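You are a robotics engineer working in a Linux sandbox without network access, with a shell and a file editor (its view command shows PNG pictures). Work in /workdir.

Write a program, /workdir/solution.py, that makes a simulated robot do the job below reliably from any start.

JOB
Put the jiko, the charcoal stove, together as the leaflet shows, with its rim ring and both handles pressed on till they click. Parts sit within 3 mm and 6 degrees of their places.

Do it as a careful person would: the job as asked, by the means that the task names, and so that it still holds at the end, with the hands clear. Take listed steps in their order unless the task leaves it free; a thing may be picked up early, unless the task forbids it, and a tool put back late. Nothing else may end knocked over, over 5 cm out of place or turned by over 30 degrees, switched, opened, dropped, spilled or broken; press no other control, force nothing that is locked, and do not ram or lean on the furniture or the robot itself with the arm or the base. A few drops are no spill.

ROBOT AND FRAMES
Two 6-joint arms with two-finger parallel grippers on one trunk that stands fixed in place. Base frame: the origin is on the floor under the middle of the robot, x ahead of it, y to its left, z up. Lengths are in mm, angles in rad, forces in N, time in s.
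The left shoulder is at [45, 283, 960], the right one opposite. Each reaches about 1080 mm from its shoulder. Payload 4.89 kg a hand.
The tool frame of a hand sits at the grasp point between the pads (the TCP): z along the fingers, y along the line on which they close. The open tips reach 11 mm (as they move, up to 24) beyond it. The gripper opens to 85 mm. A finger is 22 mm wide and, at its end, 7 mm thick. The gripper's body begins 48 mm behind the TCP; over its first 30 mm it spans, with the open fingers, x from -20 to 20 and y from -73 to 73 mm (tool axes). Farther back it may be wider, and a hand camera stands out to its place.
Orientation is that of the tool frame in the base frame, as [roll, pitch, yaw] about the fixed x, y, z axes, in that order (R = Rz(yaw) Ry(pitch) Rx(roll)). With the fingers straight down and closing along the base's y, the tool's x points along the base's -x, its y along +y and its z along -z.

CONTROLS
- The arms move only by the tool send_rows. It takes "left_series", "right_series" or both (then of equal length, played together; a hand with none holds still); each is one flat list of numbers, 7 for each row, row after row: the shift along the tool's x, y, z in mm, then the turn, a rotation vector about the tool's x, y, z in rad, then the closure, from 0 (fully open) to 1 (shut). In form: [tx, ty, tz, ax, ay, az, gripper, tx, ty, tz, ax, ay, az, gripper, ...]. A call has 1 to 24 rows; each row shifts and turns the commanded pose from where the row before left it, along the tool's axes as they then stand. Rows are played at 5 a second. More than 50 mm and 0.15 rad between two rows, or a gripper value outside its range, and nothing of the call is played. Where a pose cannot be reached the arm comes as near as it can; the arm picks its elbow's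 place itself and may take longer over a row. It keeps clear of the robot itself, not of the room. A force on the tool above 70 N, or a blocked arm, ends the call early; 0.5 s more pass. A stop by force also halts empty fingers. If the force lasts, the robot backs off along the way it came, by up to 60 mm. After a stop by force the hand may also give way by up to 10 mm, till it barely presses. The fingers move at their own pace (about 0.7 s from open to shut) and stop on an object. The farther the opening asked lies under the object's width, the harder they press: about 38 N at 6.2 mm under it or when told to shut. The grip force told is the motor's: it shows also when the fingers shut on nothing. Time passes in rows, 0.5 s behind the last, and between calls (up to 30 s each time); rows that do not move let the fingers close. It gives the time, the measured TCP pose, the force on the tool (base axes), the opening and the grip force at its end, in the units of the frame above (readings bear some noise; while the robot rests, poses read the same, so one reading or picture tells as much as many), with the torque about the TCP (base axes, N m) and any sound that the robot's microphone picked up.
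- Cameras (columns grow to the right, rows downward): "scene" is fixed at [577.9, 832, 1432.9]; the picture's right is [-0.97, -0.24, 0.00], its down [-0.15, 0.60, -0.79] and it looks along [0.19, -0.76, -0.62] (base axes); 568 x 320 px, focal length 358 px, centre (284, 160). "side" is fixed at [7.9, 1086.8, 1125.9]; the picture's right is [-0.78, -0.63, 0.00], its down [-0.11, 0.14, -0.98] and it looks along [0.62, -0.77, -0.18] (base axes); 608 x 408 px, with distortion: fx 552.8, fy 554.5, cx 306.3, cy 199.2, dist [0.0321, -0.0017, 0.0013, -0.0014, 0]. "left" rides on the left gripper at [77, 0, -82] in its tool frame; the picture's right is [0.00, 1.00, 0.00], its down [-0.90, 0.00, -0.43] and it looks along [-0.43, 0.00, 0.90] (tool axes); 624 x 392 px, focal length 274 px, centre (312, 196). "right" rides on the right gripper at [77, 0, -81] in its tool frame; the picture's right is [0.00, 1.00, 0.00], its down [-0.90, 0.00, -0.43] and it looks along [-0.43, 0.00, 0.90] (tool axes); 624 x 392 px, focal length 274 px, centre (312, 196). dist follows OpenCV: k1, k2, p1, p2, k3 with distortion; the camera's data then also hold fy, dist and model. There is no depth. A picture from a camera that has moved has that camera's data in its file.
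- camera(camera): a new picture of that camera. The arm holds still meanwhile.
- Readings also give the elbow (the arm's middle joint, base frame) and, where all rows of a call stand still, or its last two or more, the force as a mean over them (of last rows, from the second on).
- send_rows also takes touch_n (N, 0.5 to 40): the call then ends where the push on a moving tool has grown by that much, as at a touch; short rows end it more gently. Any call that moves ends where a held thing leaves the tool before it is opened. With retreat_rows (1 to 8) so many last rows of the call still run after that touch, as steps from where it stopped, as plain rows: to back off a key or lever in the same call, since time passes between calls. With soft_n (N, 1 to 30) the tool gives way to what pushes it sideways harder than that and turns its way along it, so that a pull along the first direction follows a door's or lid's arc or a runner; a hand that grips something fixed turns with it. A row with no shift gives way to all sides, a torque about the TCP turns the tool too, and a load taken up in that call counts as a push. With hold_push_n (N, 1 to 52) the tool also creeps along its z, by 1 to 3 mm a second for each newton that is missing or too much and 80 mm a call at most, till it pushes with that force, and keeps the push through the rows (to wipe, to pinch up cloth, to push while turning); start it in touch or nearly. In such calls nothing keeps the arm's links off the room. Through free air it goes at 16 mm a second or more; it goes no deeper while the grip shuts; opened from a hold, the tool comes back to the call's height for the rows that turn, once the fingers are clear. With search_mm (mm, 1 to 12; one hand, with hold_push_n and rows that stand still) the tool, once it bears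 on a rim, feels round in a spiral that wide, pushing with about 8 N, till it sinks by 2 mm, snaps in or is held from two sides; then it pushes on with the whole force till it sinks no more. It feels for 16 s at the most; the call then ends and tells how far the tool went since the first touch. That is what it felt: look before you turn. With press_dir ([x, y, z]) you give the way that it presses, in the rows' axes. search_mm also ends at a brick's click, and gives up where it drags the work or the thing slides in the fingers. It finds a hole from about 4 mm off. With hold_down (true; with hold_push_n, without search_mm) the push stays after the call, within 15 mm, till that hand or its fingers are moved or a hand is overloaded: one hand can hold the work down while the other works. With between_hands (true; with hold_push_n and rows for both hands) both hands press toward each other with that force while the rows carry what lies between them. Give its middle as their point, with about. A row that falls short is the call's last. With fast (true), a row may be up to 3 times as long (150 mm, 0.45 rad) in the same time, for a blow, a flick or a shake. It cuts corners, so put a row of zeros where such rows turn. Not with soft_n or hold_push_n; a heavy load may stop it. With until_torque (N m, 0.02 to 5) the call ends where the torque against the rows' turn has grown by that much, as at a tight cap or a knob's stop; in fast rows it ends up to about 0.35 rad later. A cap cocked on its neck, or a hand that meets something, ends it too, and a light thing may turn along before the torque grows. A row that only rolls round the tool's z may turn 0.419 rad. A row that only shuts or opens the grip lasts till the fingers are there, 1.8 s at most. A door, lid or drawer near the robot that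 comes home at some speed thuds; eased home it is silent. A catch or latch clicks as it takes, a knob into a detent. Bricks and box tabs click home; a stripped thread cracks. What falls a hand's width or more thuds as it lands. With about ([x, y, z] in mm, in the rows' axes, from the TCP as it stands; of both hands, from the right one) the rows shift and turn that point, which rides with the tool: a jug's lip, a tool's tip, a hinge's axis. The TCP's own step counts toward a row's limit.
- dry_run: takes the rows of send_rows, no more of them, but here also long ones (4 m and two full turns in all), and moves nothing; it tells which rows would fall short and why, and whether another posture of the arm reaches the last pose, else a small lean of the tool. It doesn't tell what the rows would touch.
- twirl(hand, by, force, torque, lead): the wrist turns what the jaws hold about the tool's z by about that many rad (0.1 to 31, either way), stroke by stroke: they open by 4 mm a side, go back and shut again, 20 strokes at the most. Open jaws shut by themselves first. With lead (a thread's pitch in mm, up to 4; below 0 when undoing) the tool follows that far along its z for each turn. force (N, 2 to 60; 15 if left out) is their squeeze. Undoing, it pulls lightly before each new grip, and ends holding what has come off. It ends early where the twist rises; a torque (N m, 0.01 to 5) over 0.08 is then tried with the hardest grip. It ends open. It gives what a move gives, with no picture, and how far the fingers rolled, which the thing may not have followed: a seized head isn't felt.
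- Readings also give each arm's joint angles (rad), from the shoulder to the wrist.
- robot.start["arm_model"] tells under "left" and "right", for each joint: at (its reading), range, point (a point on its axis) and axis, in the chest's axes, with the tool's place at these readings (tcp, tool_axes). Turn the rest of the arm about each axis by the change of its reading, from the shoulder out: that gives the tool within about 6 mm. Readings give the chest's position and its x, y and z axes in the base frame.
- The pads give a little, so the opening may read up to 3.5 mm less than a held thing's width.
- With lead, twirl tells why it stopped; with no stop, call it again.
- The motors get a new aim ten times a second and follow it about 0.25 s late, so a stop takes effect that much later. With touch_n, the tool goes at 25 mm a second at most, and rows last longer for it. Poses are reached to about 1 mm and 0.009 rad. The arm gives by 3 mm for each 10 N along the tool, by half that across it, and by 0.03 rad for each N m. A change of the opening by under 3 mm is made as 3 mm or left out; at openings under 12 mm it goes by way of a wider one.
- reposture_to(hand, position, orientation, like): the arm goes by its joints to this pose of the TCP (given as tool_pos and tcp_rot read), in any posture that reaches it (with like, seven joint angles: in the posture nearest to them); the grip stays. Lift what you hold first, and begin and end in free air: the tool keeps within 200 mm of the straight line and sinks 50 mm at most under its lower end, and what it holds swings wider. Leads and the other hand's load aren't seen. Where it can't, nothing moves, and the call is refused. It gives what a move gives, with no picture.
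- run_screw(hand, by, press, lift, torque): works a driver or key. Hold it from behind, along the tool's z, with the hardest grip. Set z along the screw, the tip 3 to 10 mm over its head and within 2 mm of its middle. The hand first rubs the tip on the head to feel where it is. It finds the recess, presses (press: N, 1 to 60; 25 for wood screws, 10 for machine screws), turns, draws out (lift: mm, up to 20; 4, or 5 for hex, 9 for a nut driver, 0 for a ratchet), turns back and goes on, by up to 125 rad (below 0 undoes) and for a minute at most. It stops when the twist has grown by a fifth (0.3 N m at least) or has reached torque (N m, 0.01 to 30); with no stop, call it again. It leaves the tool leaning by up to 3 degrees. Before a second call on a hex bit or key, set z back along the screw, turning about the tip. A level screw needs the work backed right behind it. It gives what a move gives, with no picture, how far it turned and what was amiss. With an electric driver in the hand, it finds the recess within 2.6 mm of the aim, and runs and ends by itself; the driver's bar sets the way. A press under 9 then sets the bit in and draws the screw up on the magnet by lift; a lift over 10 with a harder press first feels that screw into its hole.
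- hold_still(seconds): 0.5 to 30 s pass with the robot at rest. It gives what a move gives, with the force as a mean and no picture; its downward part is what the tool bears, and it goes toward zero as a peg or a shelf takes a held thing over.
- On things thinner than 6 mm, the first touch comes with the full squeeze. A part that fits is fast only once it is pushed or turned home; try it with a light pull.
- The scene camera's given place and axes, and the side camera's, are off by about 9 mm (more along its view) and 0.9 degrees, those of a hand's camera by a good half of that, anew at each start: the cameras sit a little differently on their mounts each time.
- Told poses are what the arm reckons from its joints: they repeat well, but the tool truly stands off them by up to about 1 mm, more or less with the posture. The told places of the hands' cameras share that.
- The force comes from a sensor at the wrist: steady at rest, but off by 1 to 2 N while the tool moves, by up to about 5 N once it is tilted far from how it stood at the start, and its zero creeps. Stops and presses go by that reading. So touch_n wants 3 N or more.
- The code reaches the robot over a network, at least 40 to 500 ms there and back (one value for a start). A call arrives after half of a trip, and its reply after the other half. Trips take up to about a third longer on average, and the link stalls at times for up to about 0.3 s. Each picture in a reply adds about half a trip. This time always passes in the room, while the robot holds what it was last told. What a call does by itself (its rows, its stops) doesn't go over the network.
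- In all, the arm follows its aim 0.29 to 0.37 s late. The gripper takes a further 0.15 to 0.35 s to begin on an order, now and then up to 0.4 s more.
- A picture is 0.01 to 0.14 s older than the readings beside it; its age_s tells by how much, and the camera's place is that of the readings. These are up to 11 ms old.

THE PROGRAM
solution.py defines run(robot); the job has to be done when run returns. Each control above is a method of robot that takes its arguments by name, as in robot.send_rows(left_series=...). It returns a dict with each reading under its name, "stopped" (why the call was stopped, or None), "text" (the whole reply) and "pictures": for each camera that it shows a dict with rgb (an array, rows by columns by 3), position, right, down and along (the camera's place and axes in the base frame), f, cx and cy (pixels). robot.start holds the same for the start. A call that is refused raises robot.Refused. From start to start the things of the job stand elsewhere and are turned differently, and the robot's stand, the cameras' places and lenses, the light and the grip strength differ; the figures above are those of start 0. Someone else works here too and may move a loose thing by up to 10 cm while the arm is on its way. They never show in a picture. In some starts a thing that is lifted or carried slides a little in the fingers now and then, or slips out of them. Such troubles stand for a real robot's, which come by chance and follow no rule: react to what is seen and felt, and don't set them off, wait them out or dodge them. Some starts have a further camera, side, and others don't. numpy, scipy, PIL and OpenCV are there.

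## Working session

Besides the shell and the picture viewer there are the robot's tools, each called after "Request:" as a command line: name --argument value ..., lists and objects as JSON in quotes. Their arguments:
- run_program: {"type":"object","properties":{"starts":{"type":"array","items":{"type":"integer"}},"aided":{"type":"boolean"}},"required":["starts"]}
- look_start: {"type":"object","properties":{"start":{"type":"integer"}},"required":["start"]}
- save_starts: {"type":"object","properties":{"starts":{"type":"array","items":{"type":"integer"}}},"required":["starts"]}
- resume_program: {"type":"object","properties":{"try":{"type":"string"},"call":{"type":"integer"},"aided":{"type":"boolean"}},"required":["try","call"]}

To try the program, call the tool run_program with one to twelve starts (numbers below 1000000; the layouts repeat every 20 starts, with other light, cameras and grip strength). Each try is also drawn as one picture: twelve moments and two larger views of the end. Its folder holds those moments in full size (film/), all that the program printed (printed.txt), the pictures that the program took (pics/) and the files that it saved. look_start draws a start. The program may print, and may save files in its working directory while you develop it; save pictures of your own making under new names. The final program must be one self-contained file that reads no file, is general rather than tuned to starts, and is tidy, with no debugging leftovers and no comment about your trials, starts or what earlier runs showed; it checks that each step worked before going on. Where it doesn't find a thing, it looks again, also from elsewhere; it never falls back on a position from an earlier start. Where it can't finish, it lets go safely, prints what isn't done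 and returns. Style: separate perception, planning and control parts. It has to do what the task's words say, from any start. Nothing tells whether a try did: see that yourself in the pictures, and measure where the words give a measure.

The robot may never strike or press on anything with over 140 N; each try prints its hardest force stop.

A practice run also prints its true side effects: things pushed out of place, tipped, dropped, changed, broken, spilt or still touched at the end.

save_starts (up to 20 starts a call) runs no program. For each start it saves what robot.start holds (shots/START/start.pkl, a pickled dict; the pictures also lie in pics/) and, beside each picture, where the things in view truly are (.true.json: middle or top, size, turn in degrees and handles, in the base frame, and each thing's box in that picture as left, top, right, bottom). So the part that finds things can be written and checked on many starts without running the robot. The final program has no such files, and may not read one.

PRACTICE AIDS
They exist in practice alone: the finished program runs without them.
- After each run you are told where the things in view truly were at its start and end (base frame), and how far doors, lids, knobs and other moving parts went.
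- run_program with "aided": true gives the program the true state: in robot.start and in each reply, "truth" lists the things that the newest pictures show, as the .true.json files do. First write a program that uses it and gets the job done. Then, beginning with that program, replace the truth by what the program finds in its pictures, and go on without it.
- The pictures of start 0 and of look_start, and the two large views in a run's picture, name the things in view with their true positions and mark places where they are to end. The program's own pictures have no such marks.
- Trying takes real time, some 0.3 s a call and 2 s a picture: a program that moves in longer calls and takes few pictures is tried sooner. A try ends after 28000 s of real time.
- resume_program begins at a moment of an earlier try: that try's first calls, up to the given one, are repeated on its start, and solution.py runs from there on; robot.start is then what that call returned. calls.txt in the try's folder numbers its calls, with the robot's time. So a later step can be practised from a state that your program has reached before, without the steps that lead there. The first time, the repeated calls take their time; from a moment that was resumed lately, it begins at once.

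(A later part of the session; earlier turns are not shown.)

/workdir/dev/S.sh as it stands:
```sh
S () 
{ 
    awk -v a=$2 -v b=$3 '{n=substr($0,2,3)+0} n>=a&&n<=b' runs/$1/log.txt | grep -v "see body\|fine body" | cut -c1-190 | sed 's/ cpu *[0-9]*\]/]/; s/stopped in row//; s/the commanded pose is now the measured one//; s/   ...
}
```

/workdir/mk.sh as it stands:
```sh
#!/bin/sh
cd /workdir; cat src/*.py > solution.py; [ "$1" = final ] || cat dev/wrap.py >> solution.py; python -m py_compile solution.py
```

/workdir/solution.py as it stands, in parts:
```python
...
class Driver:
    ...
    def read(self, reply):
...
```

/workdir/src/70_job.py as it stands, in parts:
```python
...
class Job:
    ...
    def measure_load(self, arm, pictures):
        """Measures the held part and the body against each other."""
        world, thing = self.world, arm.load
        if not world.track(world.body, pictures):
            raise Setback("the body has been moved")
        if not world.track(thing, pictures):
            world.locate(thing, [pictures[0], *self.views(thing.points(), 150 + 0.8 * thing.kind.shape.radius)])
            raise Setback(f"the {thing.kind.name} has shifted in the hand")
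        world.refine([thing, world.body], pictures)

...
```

View /workdir/seq.png

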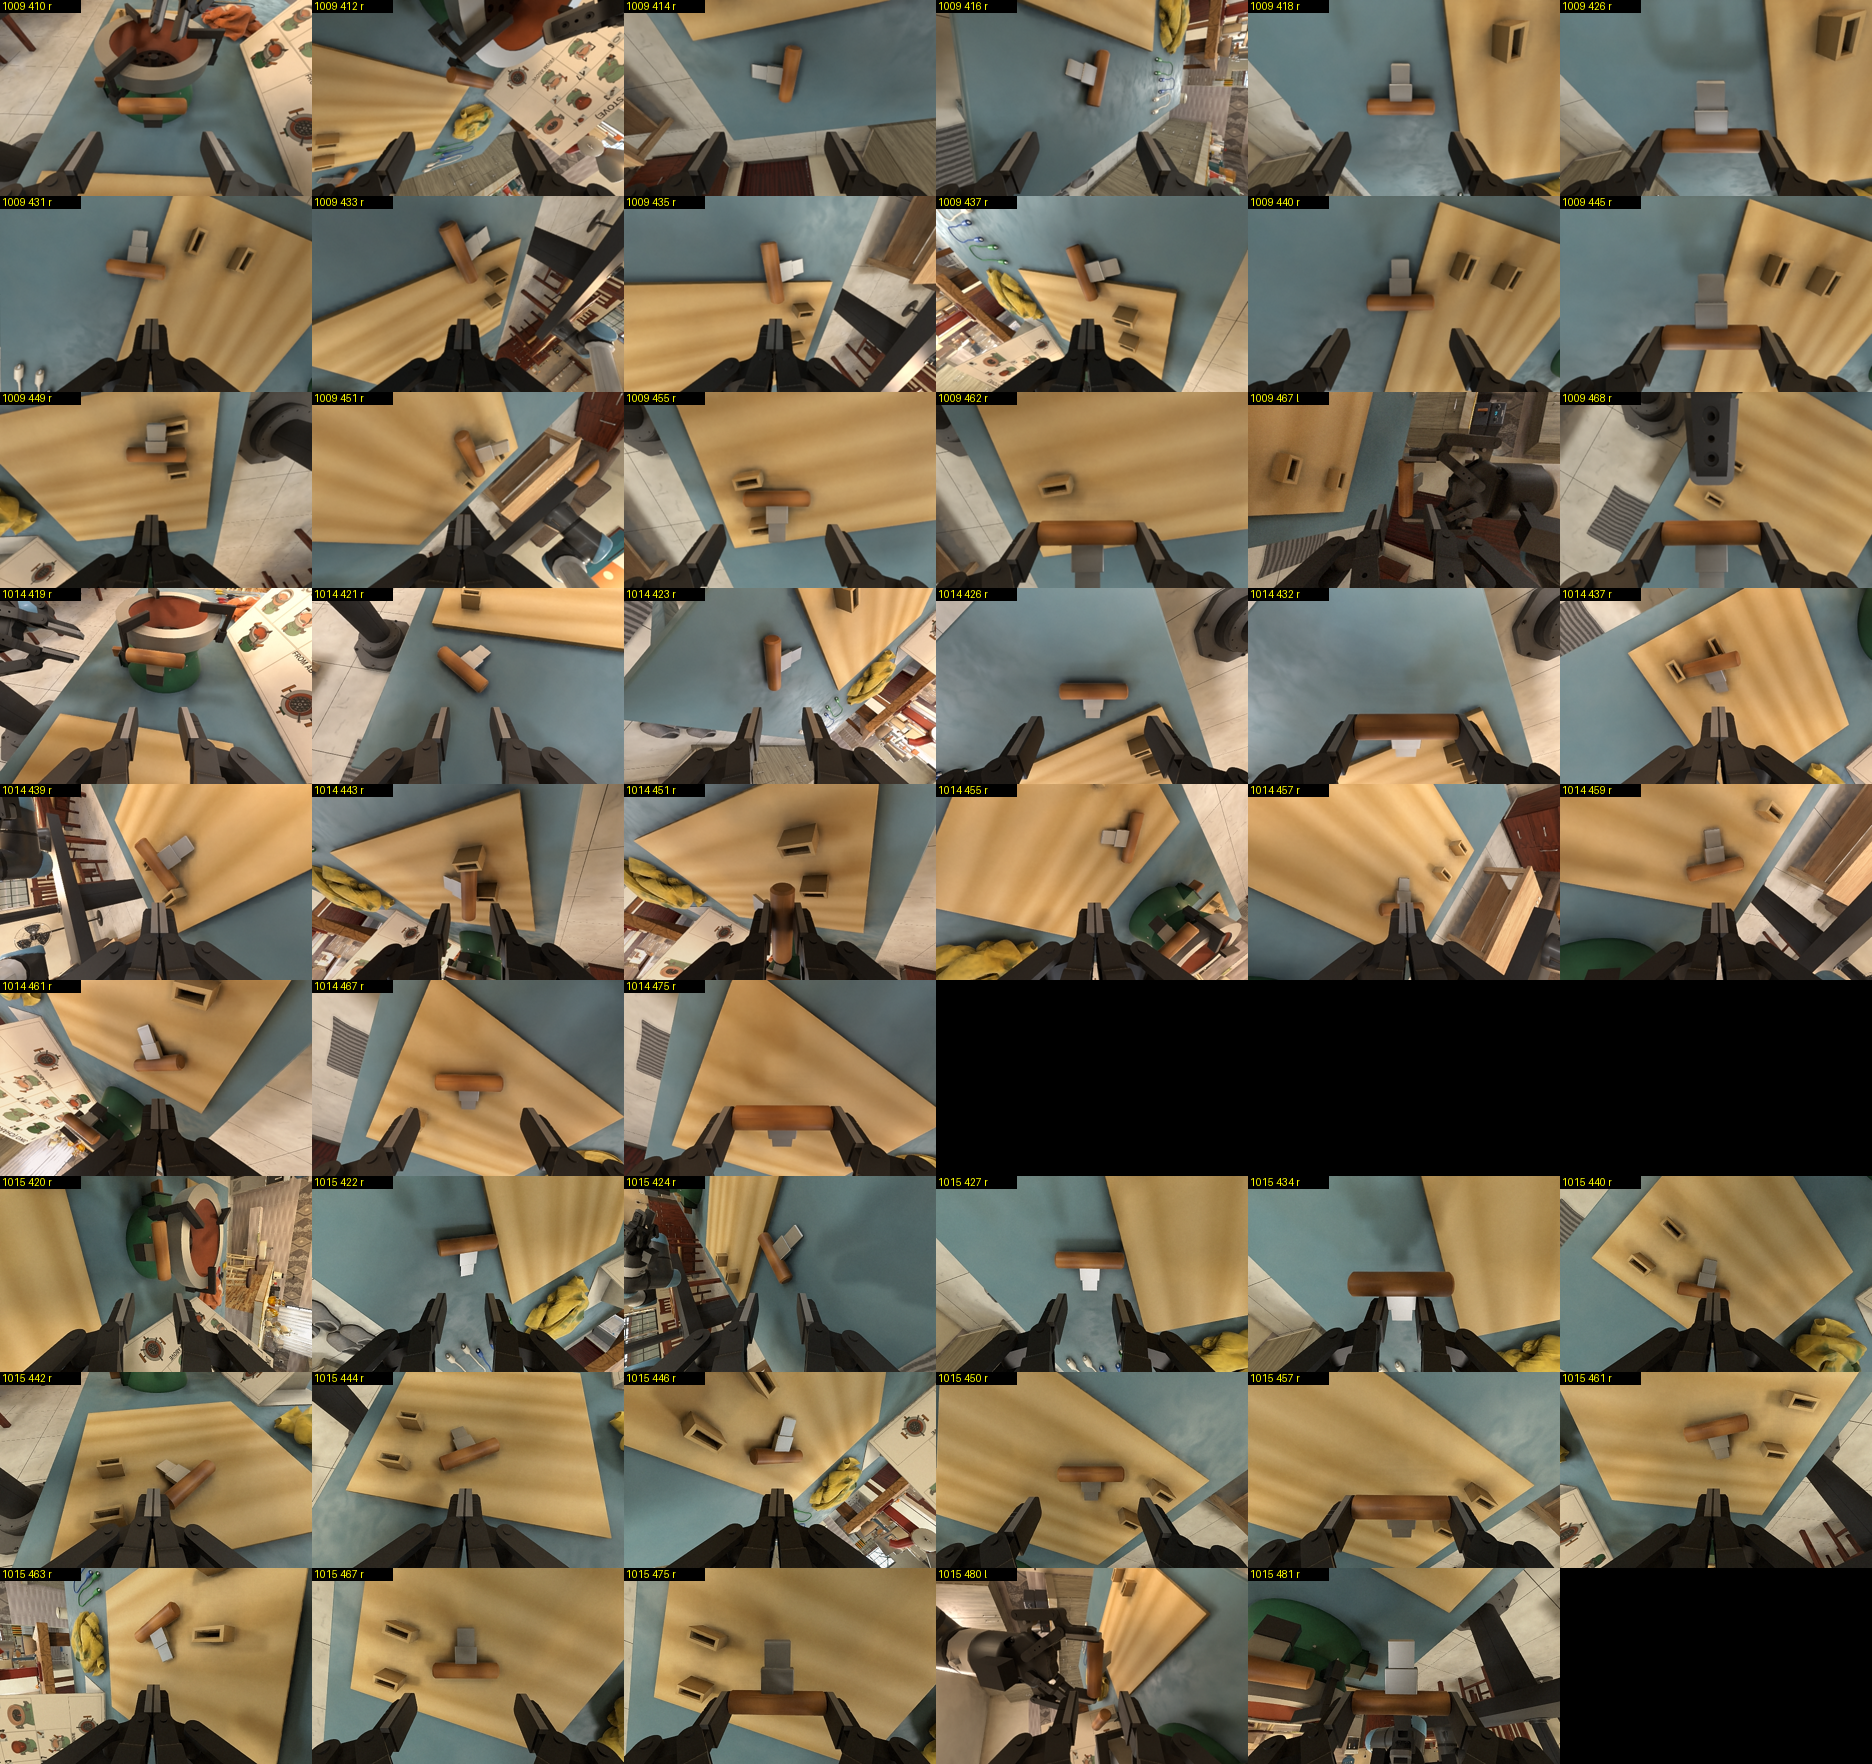

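```bash
cd /workdir; for f in runs/01[4-9]_*/log.txt runs/02[2-8]_*/log.txt; do s=$(grep -h "SETBACK.*left the\|SETBACK.*has shifted$" $f | sed 's/^\[ *\([0-9]*\).*SETBACK the \(.*\)/\1:\2/; s/ left the .*/-OUT/; s/ has shifted/-slid/' | tr '\n' ' '); [ -n "$s" ] && echo "${f:5:12} $s"; done; echo; grep -h "held thing left" runs/01[6-9]_*/log.txt runs/02[2-8]_*/log.txt | cut -c1-170 | sed 's/  */ /g'
```

```text
015_start204 324:pot rest-slid 
015_start205 317:pot rest-OUT 408:handle-OUT 
015_start206 411:pot rest-OUT 439:pot rest-slid 
015_start208 303:pot rest-slid 
015_start209 133:grate-OUT 
016_start222 170:rim ring-OUT 
016_start224 62:ash pan-slid 283:pot rest-slid 
016_start230 158:grate-OUT 
016_start231 354:handle-OUT 
017_start241 154:rim ring-OUT 
017_start245 64:ash pan-slid 
017_start246 177:rim ring-OUT 
017_start251 315:pot rest-OUT 403:handle-OUT 
017_start252 404:handle-slid 450:handle-OUT 
017_start255 409:handle-OUT 
018_start262 106:clay liner-OUT 430:handle-OUT 
018_start264 59:ash pan-OUT 
018_start268 138:grate-OUT 
022_start284 306:pot rest-OUT 
022_start286 305:pot rest-OUT 
022_start288 356:handle-OUT 
022_start290 65:ash pan-slid 178:rim ring-OUT 
022_start291 105:clay liner-OUT 
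028_start296 412:handle-OUT 
028_start300 244:pot rest-slid 
028_start301 395:handle-OUT 
028_start303 286:pot rest-OUT 

[170 381s cpu 72] stopped in row 7 (left hand): the held thing left the tool; the commanded pose is now the measured one | heard None l [822.3 392.3 825.9] F[ 0
[158 340s cpu 59] stopped in row 9 (left hand): the held thing left the tool; the commanded pose is now the measured one | heard None l [ 645. -177.5 829.8] F
[354 761s cpu 82] stopped in row 8 (right hand): the held thing left the tool; the commanded pose is now the measured one | heard None r [ 630.6 -359.2 807.1] 
[154 399s cpu 59] stopped in row 9 (left hand): the held thing left the tool; the commanded pose is now the measured one | heard None l [858.5 470.6 838.3] F[-0
[177 383s cpu 59] stopped in row 9 (left hand): the held thing left the tool; the commanded pose is now the measured one | heard None l [777.2 435.1 836.6] F[-0
[315 667s cpu 81] stopped in row 16 (left hand): the held thing left the tool; the commanded pose is now the measured one | heard thud l [709.5 96.2 981.2] F[-
[403 852s cpu 100] stopped in row 7 (right hand): the held thing left the tool; the commanded pose is now the measured one | heard None r [ 630.9 -359. 803.8] 
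[450 954s cpu 99] stopped in row 9 (right hand): the held thing left the tool; the commanded pose is now the measured one | heard None r [ 657.4 -513.9 818.9] 
[409 901s cpu 82] stopped in row 6 (right hand): the held thing left the tool; the commanded pose is now the measured one | heard None r [ 761.5 -401.2 837.1] 
[106 250s cpu 46] stopped in row 11 (right hand): the held thing left the tool; the commanded pose is now the measured one | heard None r [ 784.7 -170. 951.8]
[430 931s cpu 90] stopped in row 14 (right hand): the held thing left the tool; the commanded pose is now the measured one | heard thud r [ 750.3 -194.5 883.6]
[ 59 141s cpu 30] stopped in row 4 (right hand): the held thing left the tool; the commanded pose is now the measured one | heard None r [ 751.2 -429.5 899.1] 
[138 315s cpu 43] stopped in row 6 (right hand): the held thing left the tool; the commanded pose is now the measured one | heard thud r [ 737.5 -252.1 928.5] 
[306 648s cpu 52] stopped in row 9 (left hand): the held thing left the tool; the commanded pose is now the measured one | heard None l [676.7 145.5 921.7] F[-0
[305 635s cpu 52] stopped in row 17 (left hand): the held thing left the tool; the commanded pose is now the measured one | heard thud l [ 738.9 193.9 1019.8] 
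[356 712s cpu 57] stopped in row 9 (right hand): the held thing left the tool; the commanded pose is now the measured one | heard thud r [ 830.2 -165.2 950.5] 
[178 408s cpu 42] stopped in row 5 (left hand): the held thing left the tool; the commanded pose is now the measured one | heard None l [850.4 481.4 911.2] F[ 0
[105 224s cpu 28] stopped in row 6 (right hand): the held thing left the tool; the commanded pose is now the measured one | heard None r [ 683.7 -298. 928.2] 
[412 803s cpu 81] stopped in row 9 (right hand): the held thing left the tool; the commanded pose is now the measured one | heard None r [ 838.6 -378.8 840.6] 
[395 828s cpu 84] stopped in row 7 (right hand): the held thing left the tool; the commanded pose is now the measured one | heard None r [ 695.7 -210.4 878.3] 
[286 600s cpu 61] stopped in row 9 (left hand): the held thing left the tool; the commanded pose is now the measured one | heard None l [657.8 229.5 864.7] F[ 0
```

```bash
cd /workdir; python dev/slips.py 020 | cut -c1-250; ./mk.sh
```

```text
runs/020_start272 [('l', 242, 506, 0.97), ('r', 243, 506, 0.97), ('l', 311, 645, 0.96)]
runs/020_start273 [('r', 63, 130, 0.98), ('l', 221, 440, 0.97), ('r', 222, 440, 0.97)]
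runs/020_start274 [('l', 245, 614, 0.97), ('r', 246, 614, 0.98), ('l', 305, 754, 0.95), ('l', 347, 848, 0.95)]
runs/020_start275 []
runs/020_start276 [('l', 220, 444, 0.98), ('r', 221, 445, 0.99)]
runs/020_start277 [('l', 227, 453, 0.99), ('r', 228, 454, 0.97), ('r', 285, 560, 0.95), ('r', 324, 630, 0.95), ('r', 367, 709, 0.96)]
runs/020_start278 [('r', 61, 130, 0.95), ('l', 204, 424, 0.98), ('r', 205, 424, 0.97), ('l', 265, 548, 0.95), ('l', 299, 606, 0.95)]
runs/020_start279 [('l', 213, 454, 0.99), ('r', 214, 455, 0.99), ('l', 276, 598, 0.94)]
runs/020_start280 [('l', 328, 701, 0.96), ('r', 329, 701, 0.96), ('l', 389, 823, 0.94), ('l', 432, 895, 0.94)]
runs/020_start281 [('l', 210, 406, 0.98), ('r', 211, 406, 0.97), ('l', 278, 530, 0.93)]
runs/020_start282 [('l', 223, 513, 0.98), ('r', 224, 514, 0.97), ('l', 286, 659, 0.94)]
runs/020_start283 [('l', 30, 75, 0.95), ('l', 173, 382, 0.94), ('l', 226, 497, 0.99), ('r', 227, 498, 0.95), ('l', 282, 608, 0.96), ('r', 377, 810, 0.95), ('l', 402, 868, 0.97), ('l', 454, 982, 0.94)]
```

Request:
run_program --starts '[1009,1014,1015]' --aided true

```text
start 1009: the program ran to its end; ended at 1065 s after 529 calls; force stops 0; side effects: none; picture: runs/030_start1009/film.png
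truly, at the start (base frame, mm): jiko body middle [820.0, 124.0, 799.0], turned -2.0 degrees; ash pan middle [828.0, -330.0, 768.0], turned -90.0 degrees; clay liner middle [830.0, -185.0, 786.0], turned -90.0 degrees; iron grate middle [642.0, -76.0, 762.0], turned -1.0 degrees; pot rest middle [658.0, 485.0, 781.0], turned -92.0 degrees; pot rest middle [655.0, 398.0, 781.0], turned -92.0 degrees; pot rest middle [651.0, 311.0, 781.0], turned -92.0 degrees; rim ring middle [840.0, 402.0, 763.0], turned 12.0 degrees; wooden handle middle [702.0, -430.0, 747.0], turned 163.0 degrees; wooden handle middle [647.0, -349.0, 756.0], turned -174.0 degrees; rim board middle [775.0, 397.0, 756.0], turned -92.0 degrees; liner board middle [780.0, -230.0, 756.0], turned -90.0 degrees
truly, at the end (base frame, mm): jiko body middle [807.0, 99.0, 799.0], turned -88.0 degrees; ash pan middle [748.0, 97.0, 765.0], turned -89.0 degrees; clay liner middle [801.0, 99.0, 837.0], turned -69.0 degrees; iron grate middle [799.0, 98.0, 827.0], turned 22.0 degrees; pot rest middle [760.0, 25.0, 861.0], turned -118.0 degrees; pot rest middle [756.0, 171.0, 861.0], turned 122.0 degrees; pot rest middle [885.0, 102.0, 861.0], turned 2.0 degrees; rim ring middle [800.0, 99.0, 864.0], turned 14.0 degrees; wooden handle middle [797.0, 227.0, 844.0], turned -89.0 degrees; wooden handle middle [804.0, -29.0, 844.0], turned 91.0 degrees; rim board middle [775.0, 396.0, 756.0], turned -92.0 degrees
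330 the pot rest left the left hand
340 the pot rest was not where it was last seen
457 the handle left the right hand

start 1014: the program ran to its end; ended at 1071 s after 478 calls; force stops 0; side effects: none; picture: runs/030_start1014/film.png
truly, at the start (base frame, mm): jiko body middle [827.0, 30.0, 799.0], turned 98.0 degrees; ash pan middle [853.0, -461.0, 765.0], turned -179.0 degrees; clay liner middle [880.0, -235.0, 786.0], turned -90.0 degrees; iron grate middle [730.0, -205.0, 764.0], turned -90.0 degrees; pot rest middle [724.0, 444.0, 781.0], turned -93.0 degrees; pot rest middle [719.0, 357.0, 781.0], turned -93.0 degrees; pot rest middle [714.0, 270.0, 781.0], turned -93.0 degrees; rim ring middle [866.0, 403.0, 763.0], turned 0.0 degrees; wooden handle middle [744.0, -475.0, 747.0], turned 56.0 degrees; wooden handle middle [706.0, -300.0, 780.0], turned 90.0 degrees; liner board middle [830.0, -280.0, 756.0], turned -90.0 degrees; rim board middle [839.0, 353.0, 756.0], turned -93.0 degrees
truly, at the end (base frame, mm): jiko body middle [854.0, 44.0, 799.0], turned -89.0 degrees; ash pan middle [795.0, 44.0, 765.0], turned -90.0 degrees; clay liner middle [846.0, 44.0, 837.0], turned -62.0 degrees; iron grate middle [849.0, 44.0, 827.0], turned -71.0 degrees; pot rest middle [806.0, -30.0, 861.0], turned -119.0 degrees; pot rest middle [805.0, 117.0, 861.0], turned 121.0 degrees; pot rest middle [933.0, 44.0, 861.0], turned 1.0 degrees; rim ring middle [848.0, 44.0, 864.0], turned -35.0 degrees; wooden handle middle [847.0, 172.0, 844.0], turned -89.0 degrees; wooden handle middle [849.0, -84.0, 844.0], turned 90.0 degrees

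start 1015: the program ran to its end; ended at 1042 s after 500 calls; force stops 0; side effects: none; picture: runs/030_start1015/film.png
truly, at the start (base frame, mm): jiko body middle [800.0, -14.0, 799.0], turned -18.0 degrees; ash pan middle [712.0, -508.0, 765.0], turned -170.0 degrees; clay liner middle [858.0, -285.0, 786.0], turned 170.0 degrees; iron grate middle [638.0, -254.0, 764.0], turned -139.0 degrees; pot rest middle [673.0, 386.0, 781.0], turned -94.0 degrees; pot rest middle [668.0, 299.0, 781.0], turned -94.0 degrees; pot rest middle [662.0, 213.0, 781.0], turned -94.0 degrees; rim ring middle [834.0, 360.0, 763.0], turned 161.0 degrees; wooden handle middle [675.0, -360.0, 782.0], turned -90.0 degrees; wooden handle middle [794.0, -519.0, 747.0], turned -20.0 degrees; rim board middle [788.0, 295.0, 756.0], turned -94.0 degrees; liner board middle [780.0, -330.0, 756.0], turned -90.0 degrees
truly, at the end (base frame, mm): jiko body middle [805.0, -3.0, 799.0], turned -88.0 degrees; ash pan middle [746.0, -3.0, 765.0], turned -89.0 degrees; clay liner middle [800.0, -3.0, 837.0], turned -162.0 degrees; iron grate middle [798.0, -3.0, 827.0], turned -129.0 degrees; pot rest middle [758.0, -77.0, 861.0], turned -118.0 degrees; pot rest middle [754.0, 69.0, 861.0], turned 121.0 degrees; pot rest middle [883.0, -1.0, 861.0], turned 2.0 degrees; rim ring middle [798.0, -3.0, 864.0], turned 146.0 degrees; wooden handle middle [802.0, -131.0, 844.0], turned -89.0 degrees; wooden handle middle [795.0, 125.0, 844.0], turned -89.0 degrees; liner board middle [780.0, -330.0, 756.0], turned -90.0 degrees
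91 the ash pan did not go in
```

```bash
cd /workdir; cp bak/final_b.py solution.py; . dev/S.sh; for n in 1009 1014 1015; do echo == $n; grep "close_in handle\|hand_over\|held thing" runs/030_start$n/log.txt | cut -c1-175 | sed 's/  */ /g'; done; python dev/fin.py 030; S 030_start1015 58 112
```

```text
== 1009
[330 668s cpu 80] stopped in row 16 (left hand): the held thing left the tool; the commanded pose is now the measured one | heard thud l [ 691.5 271.9 1050.1] F[-0.
[355 720s cpu 86] hand_over 
[401 820s cpu 90] close_in handle w79 pt[0. 0. 0.] r [ 622.6 -350.9 766.9] lean 21 slack 0.29
[445 895s cpu 93] close_in handle w79 pt[0. 0. 0.] r [ 724.2 -436.8 758.3] lean 7 slack 0.87
[455 912s cpu 94] hand_over 
[457 919s cpu 94] stopped in row 1 (right hand): the held thing left the tool; the commanded pose is now the measured one | heard None r [ 694.2 -363.6 881.8] F[ 0.
[463 929s cpu 95] close_in handle w79 pt[0. 0. 0.] r [ 682.8 -358.9 765.5] lean 4 slack 0.71
[472 945s cpu 96] hand_over 
[473 948s cpu 96] close_in handle w20 pt[0. 0. 0.] l [ 678.6 -334.5 890.9] lean 72 slack 0.37
== 1014
[366 814s cpu 66] close_in handle w20 pt[0. 0. 0.] r [ 705.8 -307.4 816.6] lean 8 slack 0.80
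[410 899s cpu 70] close_in handle w79 pt[0. 0. 0.] r [ 732.6 -493.7 759.6] lean 6 slack 0.85
[418 917s cpu 70] hand_over 
[421 930s cpu 70] close_in handle w20 pt[0. 0. 0.] l [ 728. -153.8 890.8] lean 72 slack 0.41
== 1015
[ 58 130s cpu 25] hand_over 
[385 806s cpu 68] close_in handle w20 pt[0. 0. 0.] r [ 676.5 -360.3 820.3] lean 0 slack 0.72
[432 896s cpu 72] close_in handle w26 pt[ 0. 0. -24.] r [ 795.9 -518.7 765.9] lean 6 slack 0.89
[442 917s cpu 72] hand_over 
[445 929s cpu 72] close_in handle w20 pt[0. 0. 0.] l [ 678.3 -154.2 891.9] lean 72 slack 0.40
030_start1009  pan(0.1,1.4,0|0) line(-0.1,1.0,0|0) grat(0.8,-1.1,0|0) ring(-0.1,-0.0,0|0) rest(-1.2,-0.1,0|0) rest(-0.0,1.0,0|0) rest(-0.2,0.0,0|0) hand(0.1,1.4,0|0) hand(-0.3,-0.5,0|0)
030_start1014  pan(-1.0,1.0,0|0) line(-0.1,-1.5,0|0) grat(-0.0,1.5,0|0) ring(-0.1,0.5,0|0) rest(-0.4,-0.3,0|0) rest(-0.2,1.2,0|0) rest(1.4,0.4,0|0) hand(0.1,1.7,0|0) hand(-0.3,-0.8,0|0)
030_start1015  pan(-1.9,1.5,0|0) line(-0.1,2.0,0|0) grat(-0.1,-0.0,0|0) ring(-0.1,-0.0,0|0) rest(-1.2,-0.1,0|0) rest(-0.0,1.0,0|0) rest(0.8,-0.0,0|0) hand(-0.3,-0.5,0|0) hand(0.1,1.4,0|0)
[ 58 130s] see ash pan 177/0.86 moved 0.7mm 0.3d err [0.1 1.8 2.7] yaw -0 tilt 4/4
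[ 58 130s] hand_over 
[ 59 133s] close_in ash pan w14 pt[ 0. -18. 19.] l [ 695. -277.6 887. ] lean 42 slack 0.54
[ 63 138s] see ash pan 240/0.90 moved 0.7mm 0.0d err [0.3 2. 2.6] yaw -0 tilt 3/3
[ 63 138s] fine ash pan moved 1.4mm 0.0d err [-1.1 2.5 2.5] yaw -0 tilt 3/3 
[ 68 148s] widths [14.0] [array([ 0.6, -0.1, -0.1])]
[ 68 148s] let_go r [ 694.8 -352.2 880. ] F[ 0.1 -0.2 -0.7] w51.6
[ 71 155s] insert l [662.2 -6.6 779.2] lean 45 slack 0.64
[ 71 155s] aim 
[ 76 165s] see ash pan 17/0.74 moved 1.3mm 1.1d err [-5.1 -0.9 1.1] yaw 0 tilt 1/1
[ 76 165s] fine ash pan moved 1.0mm 1.0d err [-5. -0.6 0.2] yaw 1 tilt 2/1 
[ 84 181s] see ash pan 231/0.83 330/0.86 moved 3.0mm 1.9d err [-2.6 0. 1.7] yaw 1 tilt 2/1
[ 84 181s] fine ash pan moved 1.7mm 0.2d err [-4.2 -0.1 1.3] yaw 1 tilt 2/1 
[ 86 185s] aimed [518.5 -10.5 780.2] remaining 141.1
[ 87 187s] 5 (left hand): TOUCH | heard None l [524.2 -10.7 780. ] F[ 2.2 0.1 -1.7] w14.0
[ 87 187s] push 8.0 remaining 135.4
[ 88 204s] pushed: remaining 134.3 [525.3 -9.6 781.7] [-3.6 1.2 -2.2]
[ 91 208s] SETBACK the ash pan did not go in
[ 91 208s] recover 
[ 91 208s] fill ======== ash pan 0
[ 91 208s] insert l [659.5 -6.8 779.7] lean 45 slack 0.63
[ 91 208s] aim 
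[ 95 217s] see ash pan 27/0.79 moved 1.2mm 1.4d err [-4.5 -0.3 5.1] yaw 1 tilt 1/2
[ 95 217s] fine ash pan moved 0.3mm 0.2d err [-4.7 -0.3 4.9] yaw 1 tilt 1/2 
[103 232s] see ash pan 165/0.83 246/0.83 moved 2.7mm 2.4d err [-2.5 -0.4 1.6] yaw 0 tilt 2/3
[103 232s] fine ash pan moved 0.5mm 0.2d err [-2.9 -0.7 1.6] yaw -0 tilt 2/3 
[107 238s] aimed [519.5 -10.4 780.7] remaining 140.5
[108 240s] 6 (left hand): TOUCH | heard None l [528. -10. 781.] F[ 3.3 1.2 -1.6] w14.0
[108 240s] push 8.0 remaining 132.0
[109 253s] pushed: remaining 51.8 [608.1 -8.2 781. ] [ 2.6 1.1 -1.8]
[110 257s] push 4.0 remaining -0.9
[111 258s] pushed: remaining -1.0 [661. -6.7 782.2] [-7.5 1.3 -0.7]
```

```bash
cd /workdir && cmp solution.py bak/final_b.py && echo same && python3 -c "import ast;ast.parse(open('solution.py').read());print('parses')" && wc -l solution.py && grep -n "print(\|open(\|truth\|pickle" solution.py
```

```text
same
parses
2378 solution.py
2371:                print(f"Not done: {', '.join(name for name, _ in steps[number:])}. Last setback: {trouble}.")
```

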